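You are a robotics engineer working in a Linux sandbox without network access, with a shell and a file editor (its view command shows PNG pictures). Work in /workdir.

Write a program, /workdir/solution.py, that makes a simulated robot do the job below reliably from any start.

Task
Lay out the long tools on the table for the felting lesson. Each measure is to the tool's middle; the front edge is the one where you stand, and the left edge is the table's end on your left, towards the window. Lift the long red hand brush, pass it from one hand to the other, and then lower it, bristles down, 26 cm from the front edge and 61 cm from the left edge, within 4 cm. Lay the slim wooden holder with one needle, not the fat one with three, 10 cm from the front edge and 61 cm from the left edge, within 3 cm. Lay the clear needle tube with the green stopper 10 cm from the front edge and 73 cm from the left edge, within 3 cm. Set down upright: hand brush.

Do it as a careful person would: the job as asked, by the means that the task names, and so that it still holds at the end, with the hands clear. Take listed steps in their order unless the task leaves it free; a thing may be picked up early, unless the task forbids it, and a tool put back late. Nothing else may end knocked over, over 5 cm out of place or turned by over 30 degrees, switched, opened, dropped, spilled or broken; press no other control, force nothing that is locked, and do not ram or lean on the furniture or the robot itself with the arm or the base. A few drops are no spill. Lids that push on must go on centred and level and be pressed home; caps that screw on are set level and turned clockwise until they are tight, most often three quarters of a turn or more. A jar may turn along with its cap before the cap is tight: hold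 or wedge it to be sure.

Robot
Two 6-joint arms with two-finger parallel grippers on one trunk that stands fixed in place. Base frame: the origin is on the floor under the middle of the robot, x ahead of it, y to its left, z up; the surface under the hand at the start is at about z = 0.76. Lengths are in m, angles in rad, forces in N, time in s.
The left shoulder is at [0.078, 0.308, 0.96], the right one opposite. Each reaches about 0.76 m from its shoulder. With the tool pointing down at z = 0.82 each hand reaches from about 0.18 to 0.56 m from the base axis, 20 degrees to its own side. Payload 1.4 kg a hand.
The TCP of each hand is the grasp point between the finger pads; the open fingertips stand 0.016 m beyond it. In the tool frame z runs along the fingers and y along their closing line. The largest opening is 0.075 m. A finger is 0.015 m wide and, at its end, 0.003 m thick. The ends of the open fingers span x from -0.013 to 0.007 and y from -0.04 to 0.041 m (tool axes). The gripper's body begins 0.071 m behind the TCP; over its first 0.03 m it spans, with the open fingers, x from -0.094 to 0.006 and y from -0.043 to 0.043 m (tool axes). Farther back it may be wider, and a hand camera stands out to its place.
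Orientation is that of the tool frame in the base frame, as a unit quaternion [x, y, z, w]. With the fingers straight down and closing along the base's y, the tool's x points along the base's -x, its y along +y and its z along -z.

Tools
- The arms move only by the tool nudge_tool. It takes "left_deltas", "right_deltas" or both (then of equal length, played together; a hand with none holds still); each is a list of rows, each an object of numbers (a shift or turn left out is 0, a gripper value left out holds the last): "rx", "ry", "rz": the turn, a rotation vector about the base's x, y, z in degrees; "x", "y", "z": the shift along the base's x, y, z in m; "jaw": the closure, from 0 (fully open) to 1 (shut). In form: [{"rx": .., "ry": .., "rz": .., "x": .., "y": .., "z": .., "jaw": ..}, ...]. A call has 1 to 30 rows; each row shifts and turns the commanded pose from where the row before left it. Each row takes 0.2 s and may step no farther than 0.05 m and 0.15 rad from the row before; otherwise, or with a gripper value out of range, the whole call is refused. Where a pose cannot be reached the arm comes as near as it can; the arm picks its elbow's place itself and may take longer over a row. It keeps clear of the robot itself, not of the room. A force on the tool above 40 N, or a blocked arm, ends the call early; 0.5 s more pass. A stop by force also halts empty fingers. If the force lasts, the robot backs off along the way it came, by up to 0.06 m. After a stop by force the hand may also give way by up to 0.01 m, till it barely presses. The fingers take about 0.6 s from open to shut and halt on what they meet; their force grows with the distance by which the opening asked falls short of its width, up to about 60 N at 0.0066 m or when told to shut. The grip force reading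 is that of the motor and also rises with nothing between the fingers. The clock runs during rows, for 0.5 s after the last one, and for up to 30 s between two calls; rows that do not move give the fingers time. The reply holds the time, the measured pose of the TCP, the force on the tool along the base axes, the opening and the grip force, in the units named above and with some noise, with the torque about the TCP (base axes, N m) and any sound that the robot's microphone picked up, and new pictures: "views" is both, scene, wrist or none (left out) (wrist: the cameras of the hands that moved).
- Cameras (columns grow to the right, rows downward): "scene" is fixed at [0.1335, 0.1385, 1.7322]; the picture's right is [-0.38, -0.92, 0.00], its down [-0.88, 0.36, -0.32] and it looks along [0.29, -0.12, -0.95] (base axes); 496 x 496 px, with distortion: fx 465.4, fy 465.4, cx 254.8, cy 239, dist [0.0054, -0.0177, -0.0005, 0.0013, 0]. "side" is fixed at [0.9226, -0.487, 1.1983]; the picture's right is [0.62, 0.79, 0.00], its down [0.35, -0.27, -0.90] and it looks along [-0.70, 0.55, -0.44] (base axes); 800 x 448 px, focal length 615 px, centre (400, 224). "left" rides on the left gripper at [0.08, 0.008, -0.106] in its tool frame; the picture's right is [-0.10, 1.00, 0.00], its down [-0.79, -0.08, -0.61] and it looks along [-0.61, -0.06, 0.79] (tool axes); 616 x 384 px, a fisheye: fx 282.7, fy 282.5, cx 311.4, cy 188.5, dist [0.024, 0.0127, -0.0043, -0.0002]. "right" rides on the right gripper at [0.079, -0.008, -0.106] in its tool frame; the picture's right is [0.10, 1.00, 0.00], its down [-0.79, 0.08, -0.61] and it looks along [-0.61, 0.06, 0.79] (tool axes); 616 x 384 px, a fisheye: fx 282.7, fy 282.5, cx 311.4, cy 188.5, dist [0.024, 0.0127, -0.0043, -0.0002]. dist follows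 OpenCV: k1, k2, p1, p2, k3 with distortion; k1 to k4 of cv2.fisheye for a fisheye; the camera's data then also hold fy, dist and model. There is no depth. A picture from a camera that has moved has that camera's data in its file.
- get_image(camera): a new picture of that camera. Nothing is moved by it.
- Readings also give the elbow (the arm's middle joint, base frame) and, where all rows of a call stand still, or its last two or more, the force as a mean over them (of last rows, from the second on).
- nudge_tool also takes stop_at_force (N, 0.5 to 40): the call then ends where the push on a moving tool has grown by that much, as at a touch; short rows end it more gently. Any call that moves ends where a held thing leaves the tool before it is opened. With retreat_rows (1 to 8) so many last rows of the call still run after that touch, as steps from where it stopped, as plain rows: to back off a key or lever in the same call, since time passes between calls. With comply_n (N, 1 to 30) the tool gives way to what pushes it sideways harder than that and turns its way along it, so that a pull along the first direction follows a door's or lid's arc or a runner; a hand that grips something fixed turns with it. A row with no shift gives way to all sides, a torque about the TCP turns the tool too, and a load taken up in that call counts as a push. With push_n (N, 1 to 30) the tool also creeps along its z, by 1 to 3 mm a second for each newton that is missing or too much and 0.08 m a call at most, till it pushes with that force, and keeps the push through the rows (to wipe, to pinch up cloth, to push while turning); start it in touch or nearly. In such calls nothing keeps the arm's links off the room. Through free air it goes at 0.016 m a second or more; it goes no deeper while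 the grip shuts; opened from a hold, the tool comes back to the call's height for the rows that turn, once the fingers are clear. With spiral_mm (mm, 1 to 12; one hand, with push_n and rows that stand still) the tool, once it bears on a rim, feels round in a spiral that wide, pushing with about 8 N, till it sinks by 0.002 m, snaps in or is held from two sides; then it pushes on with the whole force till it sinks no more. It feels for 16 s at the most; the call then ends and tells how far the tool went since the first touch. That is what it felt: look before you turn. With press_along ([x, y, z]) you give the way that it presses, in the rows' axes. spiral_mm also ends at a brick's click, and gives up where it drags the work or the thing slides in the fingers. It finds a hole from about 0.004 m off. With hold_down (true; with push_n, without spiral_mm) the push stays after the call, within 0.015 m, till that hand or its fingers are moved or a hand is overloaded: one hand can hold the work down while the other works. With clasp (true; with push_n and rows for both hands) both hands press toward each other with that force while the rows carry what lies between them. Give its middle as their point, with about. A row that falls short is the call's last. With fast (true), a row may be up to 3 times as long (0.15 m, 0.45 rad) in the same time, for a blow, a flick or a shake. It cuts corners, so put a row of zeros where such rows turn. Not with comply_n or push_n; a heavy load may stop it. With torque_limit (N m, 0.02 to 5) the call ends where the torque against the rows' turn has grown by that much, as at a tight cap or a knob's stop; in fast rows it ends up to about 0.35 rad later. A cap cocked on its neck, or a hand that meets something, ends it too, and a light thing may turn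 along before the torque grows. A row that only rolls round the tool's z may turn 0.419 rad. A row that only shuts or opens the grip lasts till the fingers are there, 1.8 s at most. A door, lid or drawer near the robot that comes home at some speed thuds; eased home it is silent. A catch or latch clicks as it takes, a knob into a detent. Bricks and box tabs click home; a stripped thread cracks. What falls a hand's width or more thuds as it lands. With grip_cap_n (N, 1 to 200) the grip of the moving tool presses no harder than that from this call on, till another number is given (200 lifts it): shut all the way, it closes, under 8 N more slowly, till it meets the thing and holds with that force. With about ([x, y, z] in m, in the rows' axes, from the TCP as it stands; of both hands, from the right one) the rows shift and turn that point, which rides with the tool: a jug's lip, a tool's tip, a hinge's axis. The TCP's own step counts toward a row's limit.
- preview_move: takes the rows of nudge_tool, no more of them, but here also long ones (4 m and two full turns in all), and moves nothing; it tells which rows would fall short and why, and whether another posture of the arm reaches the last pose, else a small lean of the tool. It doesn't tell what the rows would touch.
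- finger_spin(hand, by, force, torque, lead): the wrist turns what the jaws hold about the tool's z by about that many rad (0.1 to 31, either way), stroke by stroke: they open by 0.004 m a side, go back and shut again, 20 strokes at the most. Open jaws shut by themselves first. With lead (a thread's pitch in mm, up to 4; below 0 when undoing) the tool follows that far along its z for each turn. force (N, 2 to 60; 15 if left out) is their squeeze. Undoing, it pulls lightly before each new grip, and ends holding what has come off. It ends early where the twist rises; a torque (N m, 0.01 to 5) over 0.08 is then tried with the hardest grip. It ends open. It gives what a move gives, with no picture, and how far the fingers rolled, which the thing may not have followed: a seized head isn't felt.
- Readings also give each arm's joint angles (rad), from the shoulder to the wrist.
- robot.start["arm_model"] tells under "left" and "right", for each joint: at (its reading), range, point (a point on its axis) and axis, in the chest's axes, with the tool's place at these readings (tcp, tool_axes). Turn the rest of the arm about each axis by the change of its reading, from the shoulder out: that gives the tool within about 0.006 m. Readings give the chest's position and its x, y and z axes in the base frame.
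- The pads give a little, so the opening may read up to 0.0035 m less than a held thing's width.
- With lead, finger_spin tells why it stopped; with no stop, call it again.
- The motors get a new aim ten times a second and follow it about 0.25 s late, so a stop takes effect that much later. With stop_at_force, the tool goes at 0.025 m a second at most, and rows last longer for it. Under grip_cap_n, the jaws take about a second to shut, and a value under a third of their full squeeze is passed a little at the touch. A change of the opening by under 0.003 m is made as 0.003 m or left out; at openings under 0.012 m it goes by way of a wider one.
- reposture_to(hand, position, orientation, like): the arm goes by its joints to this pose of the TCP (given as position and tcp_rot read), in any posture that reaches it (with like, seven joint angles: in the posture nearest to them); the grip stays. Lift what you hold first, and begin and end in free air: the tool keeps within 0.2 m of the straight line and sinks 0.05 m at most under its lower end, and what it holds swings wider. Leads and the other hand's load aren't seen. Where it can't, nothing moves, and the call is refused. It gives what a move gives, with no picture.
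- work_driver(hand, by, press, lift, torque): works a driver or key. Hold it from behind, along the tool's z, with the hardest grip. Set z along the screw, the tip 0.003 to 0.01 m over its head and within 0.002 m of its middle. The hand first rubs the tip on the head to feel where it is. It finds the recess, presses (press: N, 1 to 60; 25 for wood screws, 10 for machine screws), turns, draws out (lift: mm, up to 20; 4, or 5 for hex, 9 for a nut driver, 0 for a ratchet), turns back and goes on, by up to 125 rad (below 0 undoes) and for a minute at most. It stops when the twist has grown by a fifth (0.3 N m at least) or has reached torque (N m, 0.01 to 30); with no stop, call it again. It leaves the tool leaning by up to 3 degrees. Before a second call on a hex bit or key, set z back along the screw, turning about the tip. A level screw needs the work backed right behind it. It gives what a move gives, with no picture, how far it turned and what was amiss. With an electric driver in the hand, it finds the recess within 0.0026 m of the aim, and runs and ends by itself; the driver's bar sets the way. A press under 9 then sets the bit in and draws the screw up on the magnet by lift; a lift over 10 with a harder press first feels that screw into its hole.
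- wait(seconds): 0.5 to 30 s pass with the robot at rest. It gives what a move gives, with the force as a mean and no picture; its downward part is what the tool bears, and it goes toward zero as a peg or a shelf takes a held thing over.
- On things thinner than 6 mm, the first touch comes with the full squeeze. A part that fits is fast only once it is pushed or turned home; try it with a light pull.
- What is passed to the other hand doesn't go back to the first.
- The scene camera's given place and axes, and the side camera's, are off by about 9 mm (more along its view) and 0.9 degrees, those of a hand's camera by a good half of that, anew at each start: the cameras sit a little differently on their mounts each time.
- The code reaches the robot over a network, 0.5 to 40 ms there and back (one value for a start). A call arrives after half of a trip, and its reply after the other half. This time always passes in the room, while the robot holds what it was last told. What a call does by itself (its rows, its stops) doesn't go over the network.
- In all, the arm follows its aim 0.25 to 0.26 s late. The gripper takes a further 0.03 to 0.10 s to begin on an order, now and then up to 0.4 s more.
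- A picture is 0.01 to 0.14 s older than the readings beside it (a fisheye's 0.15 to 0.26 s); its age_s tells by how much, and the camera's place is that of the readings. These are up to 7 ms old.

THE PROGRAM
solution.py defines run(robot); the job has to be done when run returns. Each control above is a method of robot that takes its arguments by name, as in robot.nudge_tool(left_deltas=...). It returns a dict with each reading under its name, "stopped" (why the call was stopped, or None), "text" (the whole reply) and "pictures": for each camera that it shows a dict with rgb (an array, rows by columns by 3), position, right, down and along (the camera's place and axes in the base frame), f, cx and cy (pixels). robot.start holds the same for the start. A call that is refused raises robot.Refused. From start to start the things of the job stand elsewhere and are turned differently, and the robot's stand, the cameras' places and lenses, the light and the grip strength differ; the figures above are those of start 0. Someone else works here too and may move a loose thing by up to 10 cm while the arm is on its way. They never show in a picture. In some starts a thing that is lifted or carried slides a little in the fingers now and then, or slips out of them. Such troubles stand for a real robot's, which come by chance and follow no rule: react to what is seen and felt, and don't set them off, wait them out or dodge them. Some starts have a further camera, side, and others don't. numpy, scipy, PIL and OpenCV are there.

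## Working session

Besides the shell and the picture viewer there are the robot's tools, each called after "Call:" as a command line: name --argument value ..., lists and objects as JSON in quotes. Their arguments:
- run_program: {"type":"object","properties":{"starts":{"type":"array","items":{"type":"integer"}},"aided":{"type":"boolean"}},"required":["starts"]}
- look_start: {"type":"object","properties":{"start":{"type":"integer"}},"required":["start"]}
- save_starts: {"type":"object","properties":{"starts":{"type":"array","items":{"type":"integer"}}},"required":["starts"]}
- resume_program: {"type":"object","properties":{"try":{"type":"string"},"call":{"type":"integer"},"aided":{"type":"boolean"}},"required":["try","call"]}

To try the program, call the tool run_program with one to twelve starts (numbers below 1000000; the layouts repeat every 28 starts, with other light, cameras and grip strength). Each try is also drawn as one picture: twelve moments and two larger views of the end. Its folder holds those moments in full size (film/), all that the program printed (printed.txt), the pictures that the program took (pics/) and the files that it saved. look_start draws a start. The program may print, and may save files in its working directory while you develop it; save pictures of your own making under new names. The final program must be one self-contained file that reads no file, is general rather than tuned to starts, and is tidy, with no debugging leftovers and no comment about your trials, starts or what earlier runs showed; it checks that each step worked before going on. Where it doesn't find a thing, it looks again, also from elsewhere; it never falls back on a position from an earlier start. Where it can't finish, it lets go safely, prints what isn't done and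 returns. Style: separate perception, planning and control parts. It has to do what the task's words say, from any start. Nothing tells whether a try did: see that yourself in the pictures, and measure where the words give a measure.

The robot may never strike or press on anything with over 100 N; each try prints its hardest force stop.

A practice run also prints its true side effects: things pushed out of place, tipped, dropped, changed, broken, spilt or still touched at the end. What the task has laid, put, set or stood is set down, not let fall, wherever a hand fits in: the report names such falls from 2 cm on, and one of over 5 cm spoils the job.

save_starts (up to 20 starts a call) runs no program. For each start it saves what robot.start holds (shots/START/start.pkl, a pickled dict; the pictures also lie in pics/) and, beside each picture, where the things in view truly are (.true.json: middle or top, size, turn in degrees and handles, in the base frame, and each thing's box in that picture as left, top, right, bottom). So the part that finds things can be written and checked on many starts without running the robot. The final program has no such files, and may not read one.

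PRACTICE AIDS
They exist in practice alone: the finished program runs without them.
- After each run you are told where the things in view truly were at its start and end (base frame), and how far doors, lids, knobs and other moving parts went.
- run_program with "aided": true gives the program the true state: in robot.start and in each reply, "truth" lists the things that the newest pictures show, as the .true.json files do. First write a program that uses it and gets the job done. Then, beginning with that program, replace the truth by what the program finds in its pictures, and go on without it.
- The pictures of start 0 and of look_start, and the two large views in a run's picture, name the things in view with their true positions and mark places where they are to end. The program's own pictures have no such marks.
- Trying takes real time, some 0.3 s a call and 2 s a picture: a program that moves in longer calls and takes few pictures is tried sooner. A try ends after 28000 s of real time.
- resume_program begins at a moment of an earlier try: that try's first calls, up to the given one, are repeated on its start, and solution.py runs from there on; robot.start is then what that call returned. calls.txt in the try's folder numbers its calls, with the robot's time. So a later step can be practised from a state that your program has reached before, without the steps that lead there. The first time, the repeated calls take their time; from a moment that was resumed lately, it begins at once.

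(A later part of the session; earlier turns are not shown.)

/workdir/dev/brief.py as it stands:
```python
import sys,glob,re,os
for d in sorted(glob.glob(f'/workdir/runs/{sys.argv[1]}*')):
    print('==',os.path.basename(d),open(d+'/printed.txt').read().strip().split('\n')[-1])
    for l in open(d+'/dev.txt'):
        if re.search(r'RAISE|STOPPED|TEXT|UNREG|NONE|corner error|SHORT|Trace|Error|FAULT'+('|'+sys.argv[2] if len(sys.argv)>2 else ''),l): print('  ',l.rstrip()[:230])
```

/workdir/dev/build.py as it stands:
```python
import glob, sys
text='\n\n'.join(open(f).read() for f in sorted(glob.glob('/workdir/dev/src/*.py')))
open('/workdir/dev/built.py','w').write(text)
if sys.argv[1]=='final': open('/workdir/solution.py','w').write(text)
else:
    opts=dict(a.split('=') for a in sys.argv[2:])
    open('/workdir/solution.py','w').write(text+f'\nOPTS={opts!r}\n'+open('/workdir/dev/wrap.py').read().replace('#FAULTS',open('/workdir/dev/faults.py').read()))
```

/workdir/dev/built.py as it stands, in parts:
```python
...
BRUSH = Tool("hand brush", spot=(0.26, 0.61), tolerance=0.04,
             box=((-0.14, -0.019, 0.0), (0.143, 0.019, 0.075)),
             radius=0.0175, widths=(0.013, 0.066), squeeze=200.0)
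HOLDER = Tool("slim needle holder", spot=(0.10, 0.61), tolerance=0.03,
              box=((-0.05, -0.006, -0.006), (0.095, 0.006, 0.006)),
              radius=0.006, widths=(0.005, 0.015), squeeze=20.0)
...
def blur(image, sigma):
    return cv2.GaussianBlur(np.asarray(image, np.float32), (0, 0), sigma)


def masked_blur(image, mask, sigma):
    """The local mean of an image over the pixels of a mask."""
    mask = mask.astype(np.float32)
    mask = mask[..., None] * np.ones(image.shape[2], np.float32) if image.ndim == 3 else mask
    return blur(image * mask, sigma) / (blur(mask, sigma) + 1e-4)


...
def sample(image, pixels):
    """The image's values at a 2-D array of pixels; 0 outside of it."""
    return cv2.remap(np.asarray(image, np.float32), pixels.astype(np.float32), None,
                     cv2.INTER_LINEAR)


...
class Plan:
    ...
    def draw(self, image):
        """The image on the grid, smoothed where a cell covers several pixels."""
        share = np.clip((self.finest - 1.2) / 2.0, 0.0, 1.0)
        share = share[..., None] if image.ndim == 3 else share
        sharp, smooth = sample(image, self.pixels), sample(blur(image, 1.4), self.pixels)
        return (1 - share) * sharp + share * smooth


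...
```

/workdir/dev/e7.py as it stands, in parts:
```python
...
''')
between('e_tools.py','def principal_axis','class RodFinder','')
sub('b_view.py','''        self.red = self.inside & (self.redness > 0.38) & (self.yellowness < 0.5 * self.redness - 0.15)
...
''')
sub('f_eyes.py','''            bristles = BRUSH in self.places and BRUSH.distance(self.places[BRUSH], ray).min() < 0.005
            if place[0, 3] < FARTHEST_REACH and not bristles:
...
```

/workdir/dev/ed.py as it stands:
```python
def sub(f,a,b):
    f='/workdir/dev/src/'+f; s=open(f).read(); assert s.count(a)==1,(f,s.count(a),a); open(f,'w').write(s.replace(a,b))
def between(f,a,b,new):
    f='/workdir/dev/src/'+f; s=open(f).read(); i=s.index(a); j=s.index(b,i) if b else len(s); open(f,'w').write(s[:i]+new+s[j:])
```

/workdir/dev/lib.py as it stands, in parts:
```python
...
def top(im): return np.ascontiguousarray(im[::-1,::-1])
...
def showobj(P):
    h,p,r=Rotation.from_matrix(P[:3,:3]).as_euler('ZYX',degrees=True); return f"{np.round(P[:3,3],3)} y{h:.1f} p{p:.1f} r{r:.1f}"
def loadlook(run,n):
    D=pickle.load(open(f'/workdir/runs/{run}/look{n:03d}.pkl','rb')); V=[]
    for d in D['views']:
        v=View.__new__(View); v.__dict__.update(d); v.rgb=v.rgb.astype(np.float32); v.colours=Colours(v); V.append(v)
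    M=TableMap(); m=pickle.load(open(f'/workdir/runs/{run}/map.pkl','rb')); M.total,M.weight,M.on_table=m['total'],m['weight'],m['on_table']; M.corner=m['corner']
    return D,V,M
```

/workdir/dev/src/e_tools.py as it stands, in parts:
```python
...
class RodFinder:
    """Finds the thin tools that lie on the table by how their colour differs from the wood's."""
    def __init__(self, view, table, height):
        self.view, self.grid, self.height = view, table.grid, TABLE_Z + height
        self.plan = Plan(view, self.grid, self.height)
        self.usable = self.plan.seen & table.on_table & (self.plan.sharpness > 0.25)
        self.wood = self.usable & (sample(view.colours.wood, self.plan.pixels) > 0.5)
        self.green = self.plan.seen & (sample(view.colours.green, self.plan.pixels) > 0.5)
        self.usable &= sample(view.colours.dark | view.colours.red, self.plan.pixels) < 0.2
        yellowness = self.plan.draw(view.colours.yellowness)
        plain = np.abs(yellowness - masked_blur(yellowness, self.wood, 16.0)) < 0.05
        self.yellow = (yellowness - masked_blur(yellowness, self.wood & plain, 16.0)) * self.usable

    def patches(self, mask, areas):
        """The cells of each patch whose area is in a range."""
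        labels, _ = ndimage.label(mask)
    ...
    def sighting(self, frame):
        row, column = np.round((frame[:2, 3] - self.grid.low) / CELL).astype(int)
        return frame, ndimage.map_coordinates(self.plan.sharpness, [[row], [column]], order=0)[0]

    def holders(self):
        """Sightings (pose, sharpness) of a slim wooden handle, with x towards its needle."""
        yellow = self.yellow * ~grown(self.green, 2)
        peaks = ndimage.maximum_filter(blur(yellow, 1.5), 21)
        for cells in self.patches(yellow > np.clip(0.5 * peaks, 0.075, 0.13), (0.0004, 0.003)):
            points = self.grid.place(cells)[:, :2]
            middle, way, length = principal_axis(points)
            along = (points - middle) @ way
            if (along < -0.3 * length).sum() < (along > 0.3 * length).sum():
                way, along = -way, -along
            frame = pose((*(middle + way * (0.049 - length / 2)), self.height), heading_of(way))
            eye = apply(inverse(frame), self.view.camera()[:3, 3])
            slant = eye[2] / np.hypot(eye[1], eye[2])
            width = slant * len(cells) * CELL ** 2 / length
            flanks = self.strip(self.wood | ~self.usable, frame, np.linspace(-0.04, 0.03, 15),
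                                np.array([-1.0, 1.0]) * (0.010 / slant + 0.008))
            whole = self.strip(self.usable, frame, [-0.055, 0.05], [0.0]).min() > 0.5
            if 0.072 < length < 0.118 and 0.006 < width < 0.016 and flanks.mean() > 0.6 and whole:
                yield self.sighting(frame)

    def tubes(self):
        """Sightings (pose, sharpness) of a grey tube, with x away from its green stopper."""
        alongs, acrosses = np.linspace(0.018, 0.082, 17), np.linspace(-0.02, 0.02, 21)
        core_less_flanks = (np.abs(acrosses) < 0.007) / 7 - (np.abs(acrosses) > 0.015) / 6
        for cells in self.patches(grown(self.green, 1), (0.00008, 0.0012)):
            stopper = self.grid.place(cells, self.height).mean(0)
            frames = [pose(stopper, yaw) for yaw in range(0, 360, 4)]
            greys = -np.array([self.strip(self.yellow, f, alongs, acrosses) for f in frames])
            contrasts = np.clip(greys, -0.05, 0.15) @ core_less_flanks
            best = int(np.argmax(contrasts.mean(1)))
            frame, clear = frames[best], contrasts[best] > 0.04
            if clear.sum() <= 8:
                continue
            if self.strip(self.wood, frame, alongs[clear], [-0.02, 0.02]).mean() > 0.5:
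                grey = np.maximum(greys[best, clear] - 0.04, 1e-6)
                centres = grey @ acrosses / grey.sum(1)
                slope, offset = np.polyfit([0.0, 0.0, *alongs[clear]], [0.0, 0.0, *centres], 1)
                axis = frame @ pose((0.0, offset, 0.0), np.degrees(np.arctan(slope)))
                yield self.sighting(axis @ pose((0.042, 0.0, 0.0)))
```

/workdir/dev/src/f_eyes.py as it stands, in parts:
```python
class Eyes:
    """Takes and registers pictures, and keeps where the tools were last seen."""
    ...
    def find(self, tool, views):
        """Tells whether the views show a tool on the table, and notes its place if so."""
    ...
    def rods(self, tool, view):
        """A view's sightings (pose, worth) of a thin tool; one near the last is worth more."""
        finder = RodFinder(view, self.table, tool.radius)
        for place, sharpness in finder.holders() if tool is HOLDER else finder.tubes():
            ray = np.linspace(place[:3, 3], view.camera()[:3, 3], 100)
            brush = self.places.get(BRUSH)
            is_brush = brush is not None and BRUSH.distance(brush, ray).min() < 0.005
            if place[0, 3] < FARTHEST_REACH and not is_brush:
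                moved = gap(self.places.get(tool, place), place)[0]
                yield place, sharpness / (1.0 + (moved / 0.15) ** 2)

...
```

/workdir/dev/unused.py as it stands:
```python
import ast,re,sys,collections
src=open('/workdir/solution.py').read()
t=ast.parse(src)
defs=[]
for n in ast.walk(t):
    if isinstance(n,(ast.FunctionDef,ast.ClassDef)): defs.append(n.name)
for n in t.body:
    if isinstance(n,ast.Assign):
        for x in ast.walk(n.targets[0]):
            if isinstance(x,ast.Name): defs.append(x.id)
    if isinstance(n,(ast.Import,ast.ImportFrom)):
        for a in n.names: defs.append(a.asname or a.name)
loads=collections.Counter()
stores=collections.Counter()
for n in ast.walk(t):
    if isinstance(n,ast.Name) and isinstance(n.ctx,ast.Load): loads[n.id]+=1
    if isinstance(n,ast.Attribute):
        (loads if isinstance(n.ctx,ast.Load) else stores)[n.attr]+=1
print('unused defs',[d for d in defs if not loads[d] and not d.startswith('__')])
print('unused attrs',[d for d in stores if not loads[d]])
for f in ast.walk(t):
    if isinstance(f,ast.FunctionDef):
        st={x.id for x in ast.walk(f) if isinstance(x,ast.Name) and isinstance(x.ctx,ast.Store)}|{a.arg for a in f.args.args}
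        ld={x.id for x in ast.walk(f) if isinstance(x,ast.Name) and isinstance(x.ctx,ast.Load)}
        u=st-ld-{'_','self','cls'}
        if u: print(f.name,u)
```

View /workdir/dev/tmp.png

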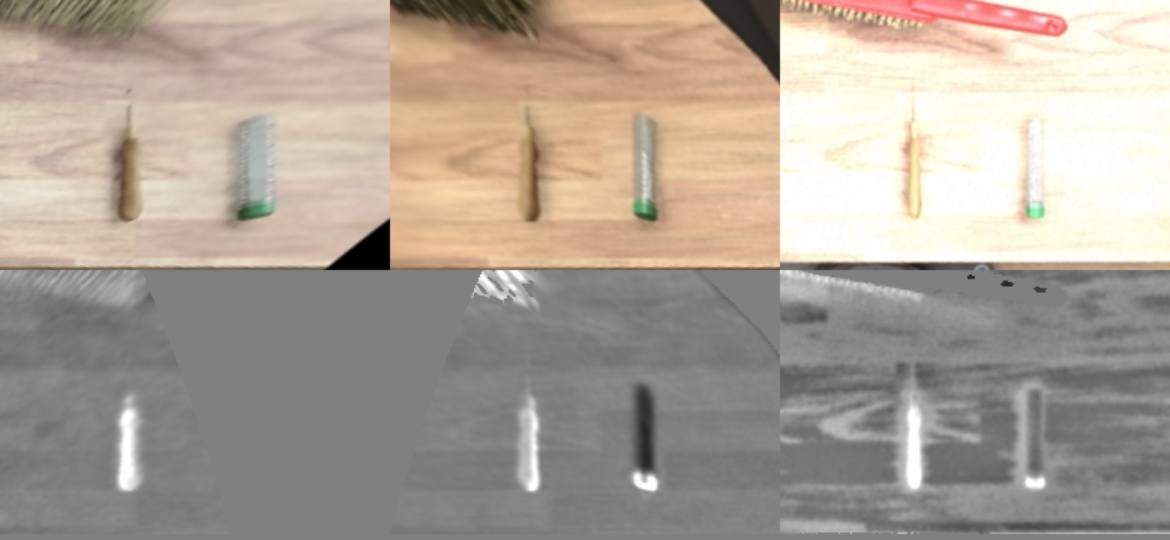

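```bash
cd /workdir/dev; python - <<'E'
from ed import *
sub('e_tools.py','''        self.yellow = (yellowness - masked_blur(yellowness, self.wood & plain, 16.0)) * self.usable
''','''        self.yellow = (yellowness - masked_blur(yellowness, self.wood & plain, 16.0)) * self.usable
        overexposed = sample(view.rgb[..., 1] > 245.0, self.plan.pixels)
        self.clarity = self.plan.sharpness * (1.0 - 0.8 * blur(overexposed, 10.0))
''')
sub('e_tools.py','ndimage.map_coordinates(self.plan.sharpness, [[row], [column]], order=0)[0]','ndimage.map_coordinates(self.clarity, [[row], [column]], order=0)[0]')
sub('e_tools.py','Sightings (pose, sharpness) of a slim','Sightings (pose, clarity) of a slim')
sub('e_tools.py','Sightings (pose, sharpness) of a grey','Sightings (pose, clarity) of a grey')
sub('f_eyes.py','for place, sharpness in finder','for place, clarity in finder')
sub('f_eyes.py','yield place, sharpness / (1.0 + (moved / 0.15) ** 2)','yield place, clarity / (1.0 + moved / 0.05)')
E
cat > t43.py <<'E'
from lib import *
D,V,M=loadlook('013_start16',9); print({k:showobj(p) for k,p in D['places'].items()}); ims=[]
e=Eyes.__new__(Eyes); e.table=M; e.places={}; e.find(BRUSH,V); print(showobj(e.places[BRUSH]))
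for v in V:
    F=RodFinder(v,M,HOLDER.radius); print([(showobj(p),round(float(s),2)) for p,s in F.holders()],[(showobj(p),round(float(s),2)) for p,s in e.rods(HOLDER,v)])
    rgb=F.plan.draw(v.rgb); a=np.s_[110:290,300:560]
    ims.append(top(rgb[a])[...,::-1])
cv2.imwrite('tmp.png',cv2.resize(np.hstack(ims).astype(np.uint8),None,fx=1.5,fy=1.5))
E
python t43.py
```

```text
{}
[0.437 0.118 0.76 ] y-95.3 p0.1 r-0.1
[('[ 0.381 -0.218  0.766] y-90.2 p0.0 r0.0', 0.36), ('[0.42  0.007 0.766] y-86.7 p0.0 r0.0', 0.61)] [('[ 0.381 -0.218  0.766] y-90.2 p0.0 r0.0', 0.36)]
[('[ 0.381 -0.221  0.766] y-89.9 p0.0 r0.0', 0.6)] [('[ 0.381 -0.221  0.766] y-89.9 p0.0 r0.0', 0.6)]
[] []
```

```bash
cd /workdir/dev; python build.py dev
```

```text
(no output)
```

Call:
run_program --starts '[792799,300506,300405,201415,301617,300203,300102,200607]' --aided true

```text
start 792799: the program ran to its end; ended at 208 s after 110 calls; force stops 0; side effects: none; picture: runs/038_start792799/film.png
truly, at the start (base frame, m): hand brush middle [0.405, 0.274, 0.799], turned -36.0 degrees; craft table top [0.73, -0.1, 0.76], turned -90.0 degrees; slim wooden needle holder middle [0.33, -0.21, 0.766], turned 0.0 degrees; spare needle tube middle [0.426, -0.201, 0.769], turned -90.0 degrees; needle tube stopper middle [0.38, -0.201, 0.769], turned -90.0 degrees; spare felting needle middle [0.428, -0.199, 0.764], turned -90.0 degrees; spare felting needle middle [0.428, -0.201, 0.765], turned -89.0 degrees; needle peg middle [0.329, -0.254, 0.766], turned 0.0 degrees; short felting needle middle [0.33, -0.275, 0.766], turned 0.0 degrees; punch cap middle [0.589, -0.227, 0.775], turned -85.0 degrees; wooden holder handle middle [0.613, -0.199, 0.773], turned -90.0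 degrees; clear needle guard middle [0.618, -0.045, 0.786], slid to -0.0 (shut 0.0, open 0.022); guard lock collar middle [0.626, -0.055, 0.786], turned to -0.0 degrees (shut 0.0, open 60.0); seven-needle felting punch middle [0.644, -0.081, 0.786], turned 36.0 degrees; wooden three-needle holder middle [0.645, -0.199, 0.773], turned -90.0 degrees; yellow wool tuft middle [0.621, 0.33, 0.769]
truly, at the end (base frame, m): hand brush middle [0.499, 0.047, 0.799], turned -100.0 degrees; craft table top [0.73, -0.1, 0.76], turned -90.0 degrees; slim wooden needle holder middle [0.327, 0.049, 0.766], turned 91.0 degrees; spare needle tube middle [0.346, -0.071, 0.769], turned -89.0 degrees; kitchen scale tare button middle [0.564, 0.485, 0.779], slid to -0.0 (shut 0.0, open 0.002); lilac wool tuft middle [0.567, 0.4, 0.771]; needle tube stopper middle [0.299, -0.072, 0.769], turned -89.0 degrees; spare felting needle middle [0.347, -0.07, 0.765], turned -87.0 degrees; spare felting needle middle [0.347, -0.068, 0.765], turned -89.0 degrees; white foam block middle [0.627, -0.353, 0.77]; punch cap middle [0.589, -0.227, 0.775], turned -85.0 degrees; yellow wool tuft middle [0.621, 0.33, 0.769]
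truly, parts that move: clear needle guard slides from 0 (shut) to 22 (open) mm: -0 at the start, -0 to -0 on the way, -0 at the end; guard lock collar turns from 0 (shut) to 60 (open) degrees: -0 at the start, -0 to -0 on the way, -0 at the end; kitchen scale tare button slides from 0 (shut) to 2 (open) mm: -0 at the start, -0 to -0 on the way, -0 at the end
Done: all three tools were seen in their places.
calls 110 sim 205.9 real 427

start 300506: the program ran to its end; ended at 229 s after 138 calls; force stops 0; side effects: none; picture: runs/038_start300506/film.png
truly, at the start (base frame, m): hand brush middle [0.392, 0.079, 0.799], turned 3.0 degrees; craft table top [0.78, -0.05, 0.76], turned -90.0 degrees; slim wooden needle holder middle [0.38, -0.16, 0.766], turned 0.0 degrees; spare needle tube middle [0.476, -0.151, 0.769], turned -90.0 degrees; needle peg middle [0.379, -0.204, 0.766], turned 0.0 degrees; needle tube stopper middle [0.43, -0.151, 0.769], turned -90.0 degrees; short felting needle middle [0.38, -0.225, 0.766], turned 0.0 degrees; spare felting needle middle [0.478, -0.149, 0.764], turned -90.0 degrees; spare felting needle middle [0.478, -0.151, 0.765], turned -89.0 degrees; punch cap middle [0.639, -0.177, 0.775], turned -85.0 degrees; wooden holder handle middle [0.663, -0.149, 0.773], turned -90.0 degrees; clear needle guard middle [0.668, 0.005, 0.786], slid to -0.0 (shut 0.0, open 0.022); guard lock collar middle [0.676, -0.005, 0.786], turned to -0.0 degrees (shut 0.0, open 60.0); wooden three-needle holder middle [0.695, -0.149, 0.773], turned -90.0 degrees; seven-needle felting punch middle [0.694, -0.031, 0.786], turned 36.0 degrees
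truly, at the end (base frame, m): hand brush middle [0.553, 0.102, 0.799], turned 90.0 degrees; slim wooden needle holder middle [0.385, 0.102, 0.766], turned 89.0 degrees; spare needle tube middle [0.394, -0.02, 0.769], turned -89.0 degrees; notions drawer middle [0.499, -0.47, 0.664], slid to 0.0 (shut 0.0, open 0.3); lilac wool tuft middle [0.617, 0.45, 0.771]; kitchen scale tare button middle [0.614, 0.535, 0.779], slid to -0.0 (shut 0.0, open 0.002); tool drawer middle [0.499, 0.37, 0.664], slid to 0.0 (shut 0.0, open 0.3); needle tube stopper middle [0.347, -0.02, 0.769], turned -89.0 degrees; spare felting needle middle [0.395, -0.021, 0.765], turned 93.0 degrees; spare felting needle middle [0.395, -0.019, 0.765], turned 92.0 degrees
truly, parts that move: clear needle guard slides from 0 (shut) to 22 (open) mm: -0 at the start, -0 to -0 on the way, -0 at the end; guard lock collar turns from 0 (shut) to 60 (open) degrees: -0 at the start, -0 to -0 on the way, -0 at the end; kitchen scale tare button slides from 0 (shut) to 2 (open) mm: -0 at the start, -0 to -0 on the way, -0 at the end; notions drawer slides from 0 (shut) to 300 (open) mm: 0 at the start, 0 to 0 on the way, 0 at the end; tool drawer slides from 0 (shut) to 300 (open) mm: 0 at the start, 0 to 0 on the way, 0 at the end
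Done: all three tools were seen in their places.
calls 138 sim 227.9 real 494

start 300405: the program ran to its end; ended at 225 s after 132 calls; force stops 0; side effects: none; picture: runs/038_start300405/film.png
truly, at the start (base frame, m): hand brush middle [0.522, 0.128, 0.799], turned 129.0 degrees; craft table top [0.78, -0.15, 0.76], turned -90.0 degrees; slim wooden needle holder middle [0.38, -0.26, 0.766], turned 0.0 degrees; spare needle tube middle [0.476, -0.251, 0.769], turned -90.0 degrees; needle tube stopper middle [0.43, -0.251, 0.769], turned -90.0 degrees; needle peg middle [0.379, -0.304, 0.766], turned 0.0 degrees; short felting needle middle [0.38, -0.325, 0.766], turned 0.0 degrees; spare felting needle middle [0.478, -0.249, 0.764], turned -90.0 degrees; spare felting needle middle [0.478, -0.251, 0.765], turned -89.0 degrees; punch cap middle [0.639, -0.277, 0.775], turned -85.0 degrees; kitchen scale tare button middle [0.614, 0.435, 0.779], slid to -0.0 (shut 0.0, open 0.002); wooden holder handle middle [0.663, -0.249, 0.773], turned -90.0 degrees; lilac wool tuft middle [0.617, 0.35, 0.771]; clear needle guard middle [0.668, -0.095, 0.786], slid to -0.0 (shut 0.0, open 0.022); tool drawer middle [0.499, 0.27, 0.664], slid to 0.0 (shut 0.0, open 0.3); guard lock collar middle [0.676, -0.105, 0.786], turned to -0.0 degrees (shut 0.0, open 60.0)
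truly, at the end (base frame, m): hand brush middle [0.553, 0.0, 0.799], turned 70.0 degrees; craft table top [0.78, -0.15, 0.76], turned -90.0 degrees; slim wooden needle holder middle [0.379, 0.002, 0.766], turned 90.0 degrees; spare needle tube middle [0.395, -0.119, 0.769], turned -90.0 degrees; needle tube stopper middle [0.348, -0.119, 0.769], turned -90.0 degrees; spare felting needle middle [0.396, -0.118, 0.765], turned -89.0 degrees; spare felting needle middle [0.396, -0.116, 0.764], turned -89.0 degrees; kitchen scale tare button middle [0.614, 0.435, 0.779], slid to -0.0 (shut 0.0, open 0.002); lilac wool tuft middle [0.617, 0.35, 0.771]; notions drawer middle [0.499, -0.57, 0.664], slid to 0.0 (shut 0.0, open 0.3); tool drawer middle [0.499, 0.27, 0.664], slid to 0.0 (shut 0.0, open 0.3)
truly, parts that move: kitchen scale tare button slides from 0 (shut) to 2 (open) mm: -0 at the start, -0 to -0 on the way, -0 at the end; clear needle guard slides from 0 (shut) to 22 (open) mm: -0 at the start, -0 to -0 on the way, -0 at the end; tool drawer slides from 0 (shut) to 300 (open) mm: 0 at the start, 0 to 0 on the way, 0 at the end; guard lock collar turns from 0 (shut) to 60 (open) degrees: -0 at the start, -0 to -0 on the way, -0 at the end; notions drawer slides from 0 (shut) to 300 (open) mm: 0 at the start, 0 to 0 on the way, 0 at the end
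Done: all three tools were seen in their places.
calls 132 sim 223.6 real 479

start 201415: the program ran to its end; ended at 221 s after 123 calls; force stops 0; side effects: none; picture: runs/038_start201415/film.png
truly, at the start (base frame, m): hand brush middle [0.525, 0.206, 0.799], turned -54.0 degrees; craft table top [0.83, -0.15, 0.76], turned -90.0 degrees; slim wooden needle holder middle [0.43, -0.26, 0.766], turned 0.0 degrees; spare needle tube middle [0.526, -0.251, 0.769], turned -90.0 degrees; needle peg middle [0.429, -0.304, 0.766], turned 0.0 degrees; short felting needle middle [0.43, -0.325, 0.766], turned 0.0 degrees; needle tube stopper middle [0.48, -0.251, 0.769], turned -90.0 degrees; spare felting needle middle [0.528, -0.249, 0.764], turned -90.0 degrees; spare felting needle middle [0.528, -0.251, 0.765], turned -89.0 degrees; punch cap middle [0.689, -0.277, 0.775], turned -85.0 degrees; kitchen scale tare button middle [0.664, 0.435, 0.779], slid to -0.0 (shut 0.0, open 0.002); tool drawer middle [0.549, 0.27, 0.664], slid to 0.0 (shut 0.0, open 0.3); lilac wool tuft middle [0.667, 0.35, 0.771]; wooden holder handle middle [0.713, -0.249, 0.773], turned -90.0 degrees
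truly, at the end (base frame, m): hand brush middle [0.601, -0.002, 0.799], turned -111.0 degrees; craft table top [0.83, -0.15, 0.76], turned -90.0 degrees; slim wooden needle holder middle [0.428, -0.003, 0.766], turned 90.0 degrees; spare needle tube middle [0.446, -0.122, 0.769], turned -90.0 degrees; needle tube stopper middle [0.399, -0.122, 0.769], turned -90.0 degrees; spare felting needle middle [0.447, -0.123, 0.765], turned -90.0 degrees; spare felting needle middle [0.447, -0.12, 0.764], turned -91.0 degrees
truly, parts that move: kitchen scale tare button slides from 0 (shut) to 2 (open) mm: -0 at the start, -0 to -0 on the way, -0 at the end; tool drawer slides from 0 (shut) to 300 (open) mm: 0 at the start, 0 to 0 on the way, 0 at the end; clear needle guard slides from 0 (shut) to 22 (open) mm: -0 at the start, -0 to -0 on the way, -0 at the end; guard lock collar turns from 0 (shut) to 60 (open) degrees: -0 at the start, -0 to -0 on the way, -0 at the end
Done: all three tools were seen in their places.
calls 123 sim 219.0 real 472

start 301617: the program ran to its end; ended at 220 s after 128 calls; force stops 0; side effects: none; picture: runs/038_start301617/film.png
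truly, at the start (base frame, m): hand brush middle [0.452, 0.022, 0.799], turned 91.0 degrees; craft table top [0.78, -0.15, 0.76], turned -90.0 degrees; slim wooden needle holder middle [0.38, -0.26, 0.766], turned 0.0 degrees; spare needle tube middle [0.476, -0.251, 0.769], turned -90.0 degrees; needle peg middle [0.379, -0.304, 0.766], turned 0.0 degrees; needle tube stopper middle [0.43, -0.251, 0.769], turned -90.0 degrees; spare felting needle middle [0.478, -0.251, 0.765], turned -89.0 degrees; spare felting needle middle [0.478, -0.249, 0.764], turned -90.0 degrees; kitchen scale tare button middle [0.614, 0.435, 0.779], slid to -0.0 (shut 0.0, open 0.002); lilac wool tuft middle [0.617, 0.35, 0.771]; tool drawer middle [0.499, 0.27, 0.664], slid to 0.0 (shut 0.0, open 0.3); punch cap middle [0.639, -0.277, 0.775], turned -85.0 degrees; wooden holder handle middle [0.663, -0.249, 0.773], turned -90.0 degrees
truly, at the end (base frame, m): hand brush middle [0.553, -0.005, 0.799], turned 80.0 degrees; craft table top [0.78, -0.15, 0.76], turned -90.0 degrees; slim wooden needle holder middle [0.38, -0.005, 0.766], turned 89.0 degrees; spare needle tube middle [0.395, -0.125, 0.769], turned -90.0 degrees; needle tube stopper middle [0.348, -0.125, 0.769], turned -90.0 degrees; spare felting needle middle [0.397, -0.126, 0.765], turned -89.0 degrees; spare felting needle middle [0.397, -0.123, 0.764], turned -90.0 degrees; kitchen scale tare button middle [0.614, 0.435, 0.779], slid to -0.0 (shut 0.0, open 0.002); lilac wool tuft middle [0.617, 0.35, 0.771]; notions drawer middle [0.499, -0.57, 0.664], slid to 0.0 (shut 0.0, open 0.3); punch cap middle [0.639, -0.277, 0.775], turned -85.0 degrees
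truly, parts that move: kitchen scale tare button slides from 0 (shut) to 2 (open) mm: -0 at the start, -0 to -0 on the way, -0 at the end; tool drawer slides from 0 (shut) to 300 (open) mm: 0 at the start, 0 to 0 on the way, 0 at the end; notions drawer slides from 0 (shut) to 300 (open) mm: 0 at the start, 0 to 0 on the way, 0 at the end; clear needle guard slides from 0 (shut) to 22 (open) mm: -0 at the start, -0 to -0 on the way, -0 at the end; guard lock collar turns from 0 (shut) to 60 (open) degrees: -0 at the start, -0 to -0 on the way, -0 at the end
Done: all three tools were seen in their places.
calls 128 sim 218.4 real 466

start 300203: the program ran to its end; ended at 223 s after 122 calls; force stops 0; side effects: none; picture: runs/038_start300203/film.png
truly, at the start (base frame, m): hand brush middle [0.313, 0.306, 0.799], turned -125.0 degrees; craft table top [0.73, -0.1, 0.76], turned -90.0 degrees; slim wooden needle holder middle [0.33, -0.21, 0.766], turned 0.0 degrees; spare needle tube middle [0.426, -0.201, 0.769], turned -90.0 degrees; needle tube stopper middle [0.38, -0.201, 0.769], turned -90.0 degrees; spare felting needle middle [0.428, -0.199, 0.764], turned -90.0 degrees; spare felting needle middle [0.428, -0.201, 0.765], turned -89.0 degrees; needle peg middle [0.329, -0.254, 0.766], turned 0.0 degrees; short felting needle middle [0.33, -0.275, 0.766], turned 0.0 degrees; punch cap middle [0.589, -0.227, 0.775], turned -85.0 degrees; wooden holder handle middle [0.613, -0.199, 0.773], turned -90.0 degrees; clear needle guard middle [0.618, -0.045, 0.786], slid to -0.0 (shut 0.0, open 0.022); guard lock collar middle [0.626, -0.055, 0.786], turned to -0.0 degrees (shut 0.0, open 60.0); wooden three-needle holder middle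 [0.645, -0.199, 0.773], turned -90.0 degrees; seven-needle felting punch middle [0.644, -0.081, 0.786], turned 36.0 degrees; leather thumb guard middle [0.659, -0.236, 0.764]
truly, at the end (base frame, m): hand brush middle [0.502, 0.05, 0.799], turned 80.0 degrees; craft table top [0.73, -0.1, 0.76], turned -90.0 degrees; slim wooden needle holder middle [0.332, 0.051, 0.766], turned 90.0 degrees; spare needle tube middle [0.345, -0.07, 0.769], turned -90.0 degrees; kitchen scale tare button middle [0.564, 0.485, 0.779], slid to -0.0 (shut 0.0, open 0.002); lilac wool tuft middle [0.567, 0.4, 0.771]; needle tube stopper middle [0.299, -0.07, 0.769], turned -90.0 degrees; spare felting needle middle [0.347, -0.069, 0.765], turned -89.0 degrees; spare felting needle middle [0.347, -0.067, 0.765], turned -89.0 degrees; punch cap middle [0.589, -0.227, 0.775], turned -85.0 degrees; white foam block middle [0.627, -0.353, 0.77]; yellow wool tuft middle [0.621, 0.33, 0.769]
truly, parts that move: clear needle guard slides from 0 (shut) to 22 (open) mm: -0 at the start, -0 to -0 on the way, -0 at the end; guard lock collar turns from 0 (shut) to 60 (open) degrees: -0 at the start, -0 to -0 on the way, -0 at the end; kitchen scale tare button slides from 0 (shut) to 2 (open) mm: -0 at the start, -0 to -0 on the way, -0 at the end; tool drawer slides from 0 (shut) to 300 (open) mm: 0 at the start, 0 to 0 on the way, 0 at the end
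Done: all three tools were seen in their places.
calls 122 sim 221.2 real 464

start 300102: the program ran to its end; ended at 219 s after 122 calls; force stops 0; side effects: none; picture: runs/038_start300102/film.png
truly, at the start (base frame, m): hand brush middle [0.449, 0.136, 0.799], turned 64.0 degrees; craft table top [0.73, -0.15, 0.76], turned -90.0 degrees; slim wooden needle holder middle [0.33, -0.26, 0.766], turned 0.0 degrees; spare needle tube middle [0.426, -0.251, 0.769], turned -90.0 degrees; needle tube stopper middle [0.38, -0.251, 0.769], turned -90.0 degrees; spare felting needle middle [0.428, -0.249, 0.764], turned -90.0 degrees; spare felting needle middle [0.428, -0.251, 0.765], turned -89.0 degrees; needle peg middle [0.329, -0.304, 0.766], turned 0.0 degrees; short felting needle middle [0.33, -0.325, 0.766], turned 0.0 degrees; punch cap middle [0.589, -0.277, 0.775], turned -85.0 degrees; wooden holder handle middle [0.613, -0.249, 0.773], turned -90.0 degrees; clear needle guard middle [0.618, -0.095, 0.786], slid to -0.0 (shut 0.0, open 0.022); guard lock collar middle [0.626, -0.105, 0.786], turned to -0.0 degrees (shut 0.0, open 60.0); kitchen scale tare button middle [0.564, 0.435, 0.779], slid to -0.0 (shut 0.0, open 0.002); seven-needle felting punch middle [0.644, -0.131, 0.786], turned 36.0 degrees; lilac wool tuft middle [0.567, 0.35, 0.771]
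truly, at the end (base frame, m): hand brush middle [0.505, -0.004, 0.799], turned -91.0 degrees; craft table top [0.73, -0.15, 0.76], turned -90.0 degrees; slim wooden needle holder middle [0.329, -0.002, 0.766], turned 90.0 degrees; spare needle tube middle [0.345, -0.122, 0.769], turned -90.0 degrees; needle tube stopper middle [0.298, -0.123, 0.769], turned -90.0 degrees; kitchen scale tare button middle [0.564, 0.435, 0.779], slid to -0.0 (shut 0.0, open 0.002); spare felting needle middle [0.346, -0.123, 0.765], turned -90.0 degrees; spare felting needle middle [0.346, -0.121, 0.764], turned -90.0 degrees; lilac wool tuft middle [0.567, 0.35, 0.771]; punch cap middle [0.589, -0.277, 0.775], turned -85.0 degrees; white foam block middle [0.627, -0.403, 0.77]; wooden holder handle middle [0.613, -0.249, 0.773], turned -90.0 degrees; kitchen scale middle [0.65, 0.49, 0.769], turned -90.0 degrees
truly, parts that move: clear needle guard slides from 0 (shut) to 22 (open) mm: -0 at the start, -0 to -0 on the way, -0 at the end; guard lock collar turns from 0 (shut) to 60 (open) degrees: -0 at the start, -0 to -0 on the way, -0 at the end; kitchen scale tare button slides from 0 (shut) to 2 (open) mm: -0 at the start, -0 to -0 on the way, -0 at the end
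Done: all three tools were seen in their places.
calls 122 sim 217.1 real 484

start 200607: the program ran to its end; ended at 217 s after 114 calls; force stops 0; side effects: none; picture: runs/038_start200607/film.png
truly, at the start (base frame, m): hand brush middle [0.313, 0.306, 0.799], turned -125.0 degrees; craft table top [0.73, -0.1, 0.76], turned -90.0 degrees; slim wooden needle holder middle [0.33, -0.21, 0.766], turned 0.0 degrees; spare needle tube middle [0.426, -0.201, 0.769], turned -90.0 degrees; needle tube stopper middle [0.38, -0.201, 0.769], turned -90.0 degrees; spare felting needle middle [0.428, -0.199, 0.764], turned -90.0 degrees; spare felting needle middle [0.428, -0.201, 0.765], turned -89.0 degrees; needle peg middle [0.329, -0.254, 0.766], turned 0.0 degrees; short felting needle middle [0.33, -0.275, 0.766], turned 0.0 degrees; punch cap middle [0.589, -0.227, 0.775], turned -85.0 degrees; wooden holder handle middle [0.613, -0.199, 0.773], turned -90.0 degrees; clear needle guard middle [0.618, -0.045, 0.786], slid to -0.0 (shut 0.0, open 0.022); guard lock collar middle [0.626, -0.055, 0.786], turned to -0.0 degrees (shut 0.0, open 60.0); wooden three-needle holder middle [0.645, -0.199, 0.773], turned -90.0 degrees; seven-needle felting punch middle [0.644, -0.081, 0.786], turned 36.0 degrees; holder needle middle [0.68, -0.198, 0.778], turned -90.0 degrees
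truly, at the end (base frame, m): hand brush middle [0.508, 0.049, 0.799], turned 79.0 degrees; craft table top [0.73, -0.1, 0.76], turned -90.0 degrees; slim wooden needle holder middle [0.329, 0.045, 0.766], turned 90.0 degrees; spare needle tube middle [0.345, -0.074, 0.769], turned -90.0 degrees; kitchen scale tare button middle [0.564, 0.485, 0.779], slid to -0.0 (shut 0.0, open 0.002); lilac wool tuft middle [0.567, 0.4, 0.771]; needle tube stopper middle [0.298, -0.074, 0.769], turned -90.0 degrees; spare felting needle middle [0.347, -0.075, 0.765], turned -90.0 degrees; spare felting needle middle [0.347, -0.072, 0.764], turned -90.0 degrees; tool drawer middle [0.449, 0.32, 0.664], slid to 0.0 (shut 0.0, open 0.3); punch cap middle [0.589, -0.227, 0.775], turned -85.0 degrees; white foam block middle [0.627, -0.353, 0.77]; yellow wool tuft middle [0.621, 0.33, 0.769]
truly, parts that move: clear needle guard slides from 0 (shut) to 22 (open) mm: -0 at the start, -0 to -0 on the way, -0 at the end; guard lock collar turns from 0 (shut) to 60 (open) degrees: -0 at the start, -0 to -0 on the way, -0 at the end; kitchen scale tare button slides from 0 (shut) to 2 (open) mm: -0 at the start, -0 to -0 on the way, -0 at the end; tool drawer slides from 0 (shut) to 300 (open) mm: 0 at the start, 0 to 0 on the way, 0 at the end
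Done: all three tools were seen in their places.
calls 114 sim 215.0 real 473
```

```bash
cd /workdir/dev; python brief.py 038 | cut -c1-170
```

```text
== 038_start200607 calls 114 sim 215.0 real 473
   [  7   14.2]   corner error [ 2.6 -3.9  0. ] [ 0.   0.  -0.2]
   [ 37   96.5]   moved right [ 0.491 -0.009  0.878] h80 l22 b-0 21mm 3.7deg w0.0218 SHORT
== 038_start201415 calls 123 sim 219.0 real 472
   [  7   12.5]   corner error [-2.5 -1.   0. ] [ 0.  0. -0.]
   [ 25   61.1]   moved left [0.478 0.103 0.924] h-90 l36 b0 13mm 3.1deg w0.0216 SHORT
   [ 40   92.0]   moved right [ 0.572 -0.072  0.867] h70 l29 b-0 16mm 2.9deg w0.0357 SHORT
== 038_start300102 calls 122 sim 217.1 real 484
   [  7   13.2]   corner error [ 3.7 -1.7  0. ] [ 0.   0.  -0.3]
   [ 24   67.8]   moved left [0.421 0.102 0.924] h-90 l22 b0 14mm 3.2deg w0.0216 SHORT
== 038_start300203 calls 122 sim 221.2 real 464
   [  7   14.3]   corner error [ 4.  -0.7  0. ] [ 0.   0.  -0.3]
== 038_start300405 calls 132 sim 223.6 real 479
   [  7   12.9]   corner error [-1.7  1.7  0. ] [0.  0.  0.1]
== 038_start300506 calls 138 sim 227.9 real 494
   [  7   14.1]   corner error [-3.4  3.7  0. ] [0.  0.  0.1]
   [ 29   66.7]   moved right [ 0.468 -0.001  0.924] h90 l29 b0 13mm 3.0deg w0.0216 SHORT
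   [ 44   97.1]   moved left [0.548 0.18  0.865] h-90 l23 b-0 19mm 2.6deg w0.0356 SHORT
== 038_start301617 calls 128 sim 218.4 real 466
   [  7   12.1]   corner error [ 0.7 -5.2  0. ] [ 0.   0.  -0.1]
== 038_start792799 calls 110 sim 205.9 real 427
   [  7   13.8]   corner error [ 0. -3.  0.] [ 0.  0. -0.]
```

```bash
cd /workdir/dev; python build.py final; python unused.py; awk 'length>100' ../solution.py | wc -l; md5sum ../solution.py; rm -rf src_bak4; cp -r src src_bak4; cp ../solution.py final_v2.py
```

```text
unused defs ['run']
unused attrs []
0
62f590bcf90b2207d2cd3d40b62a3927  ../solution.py
```

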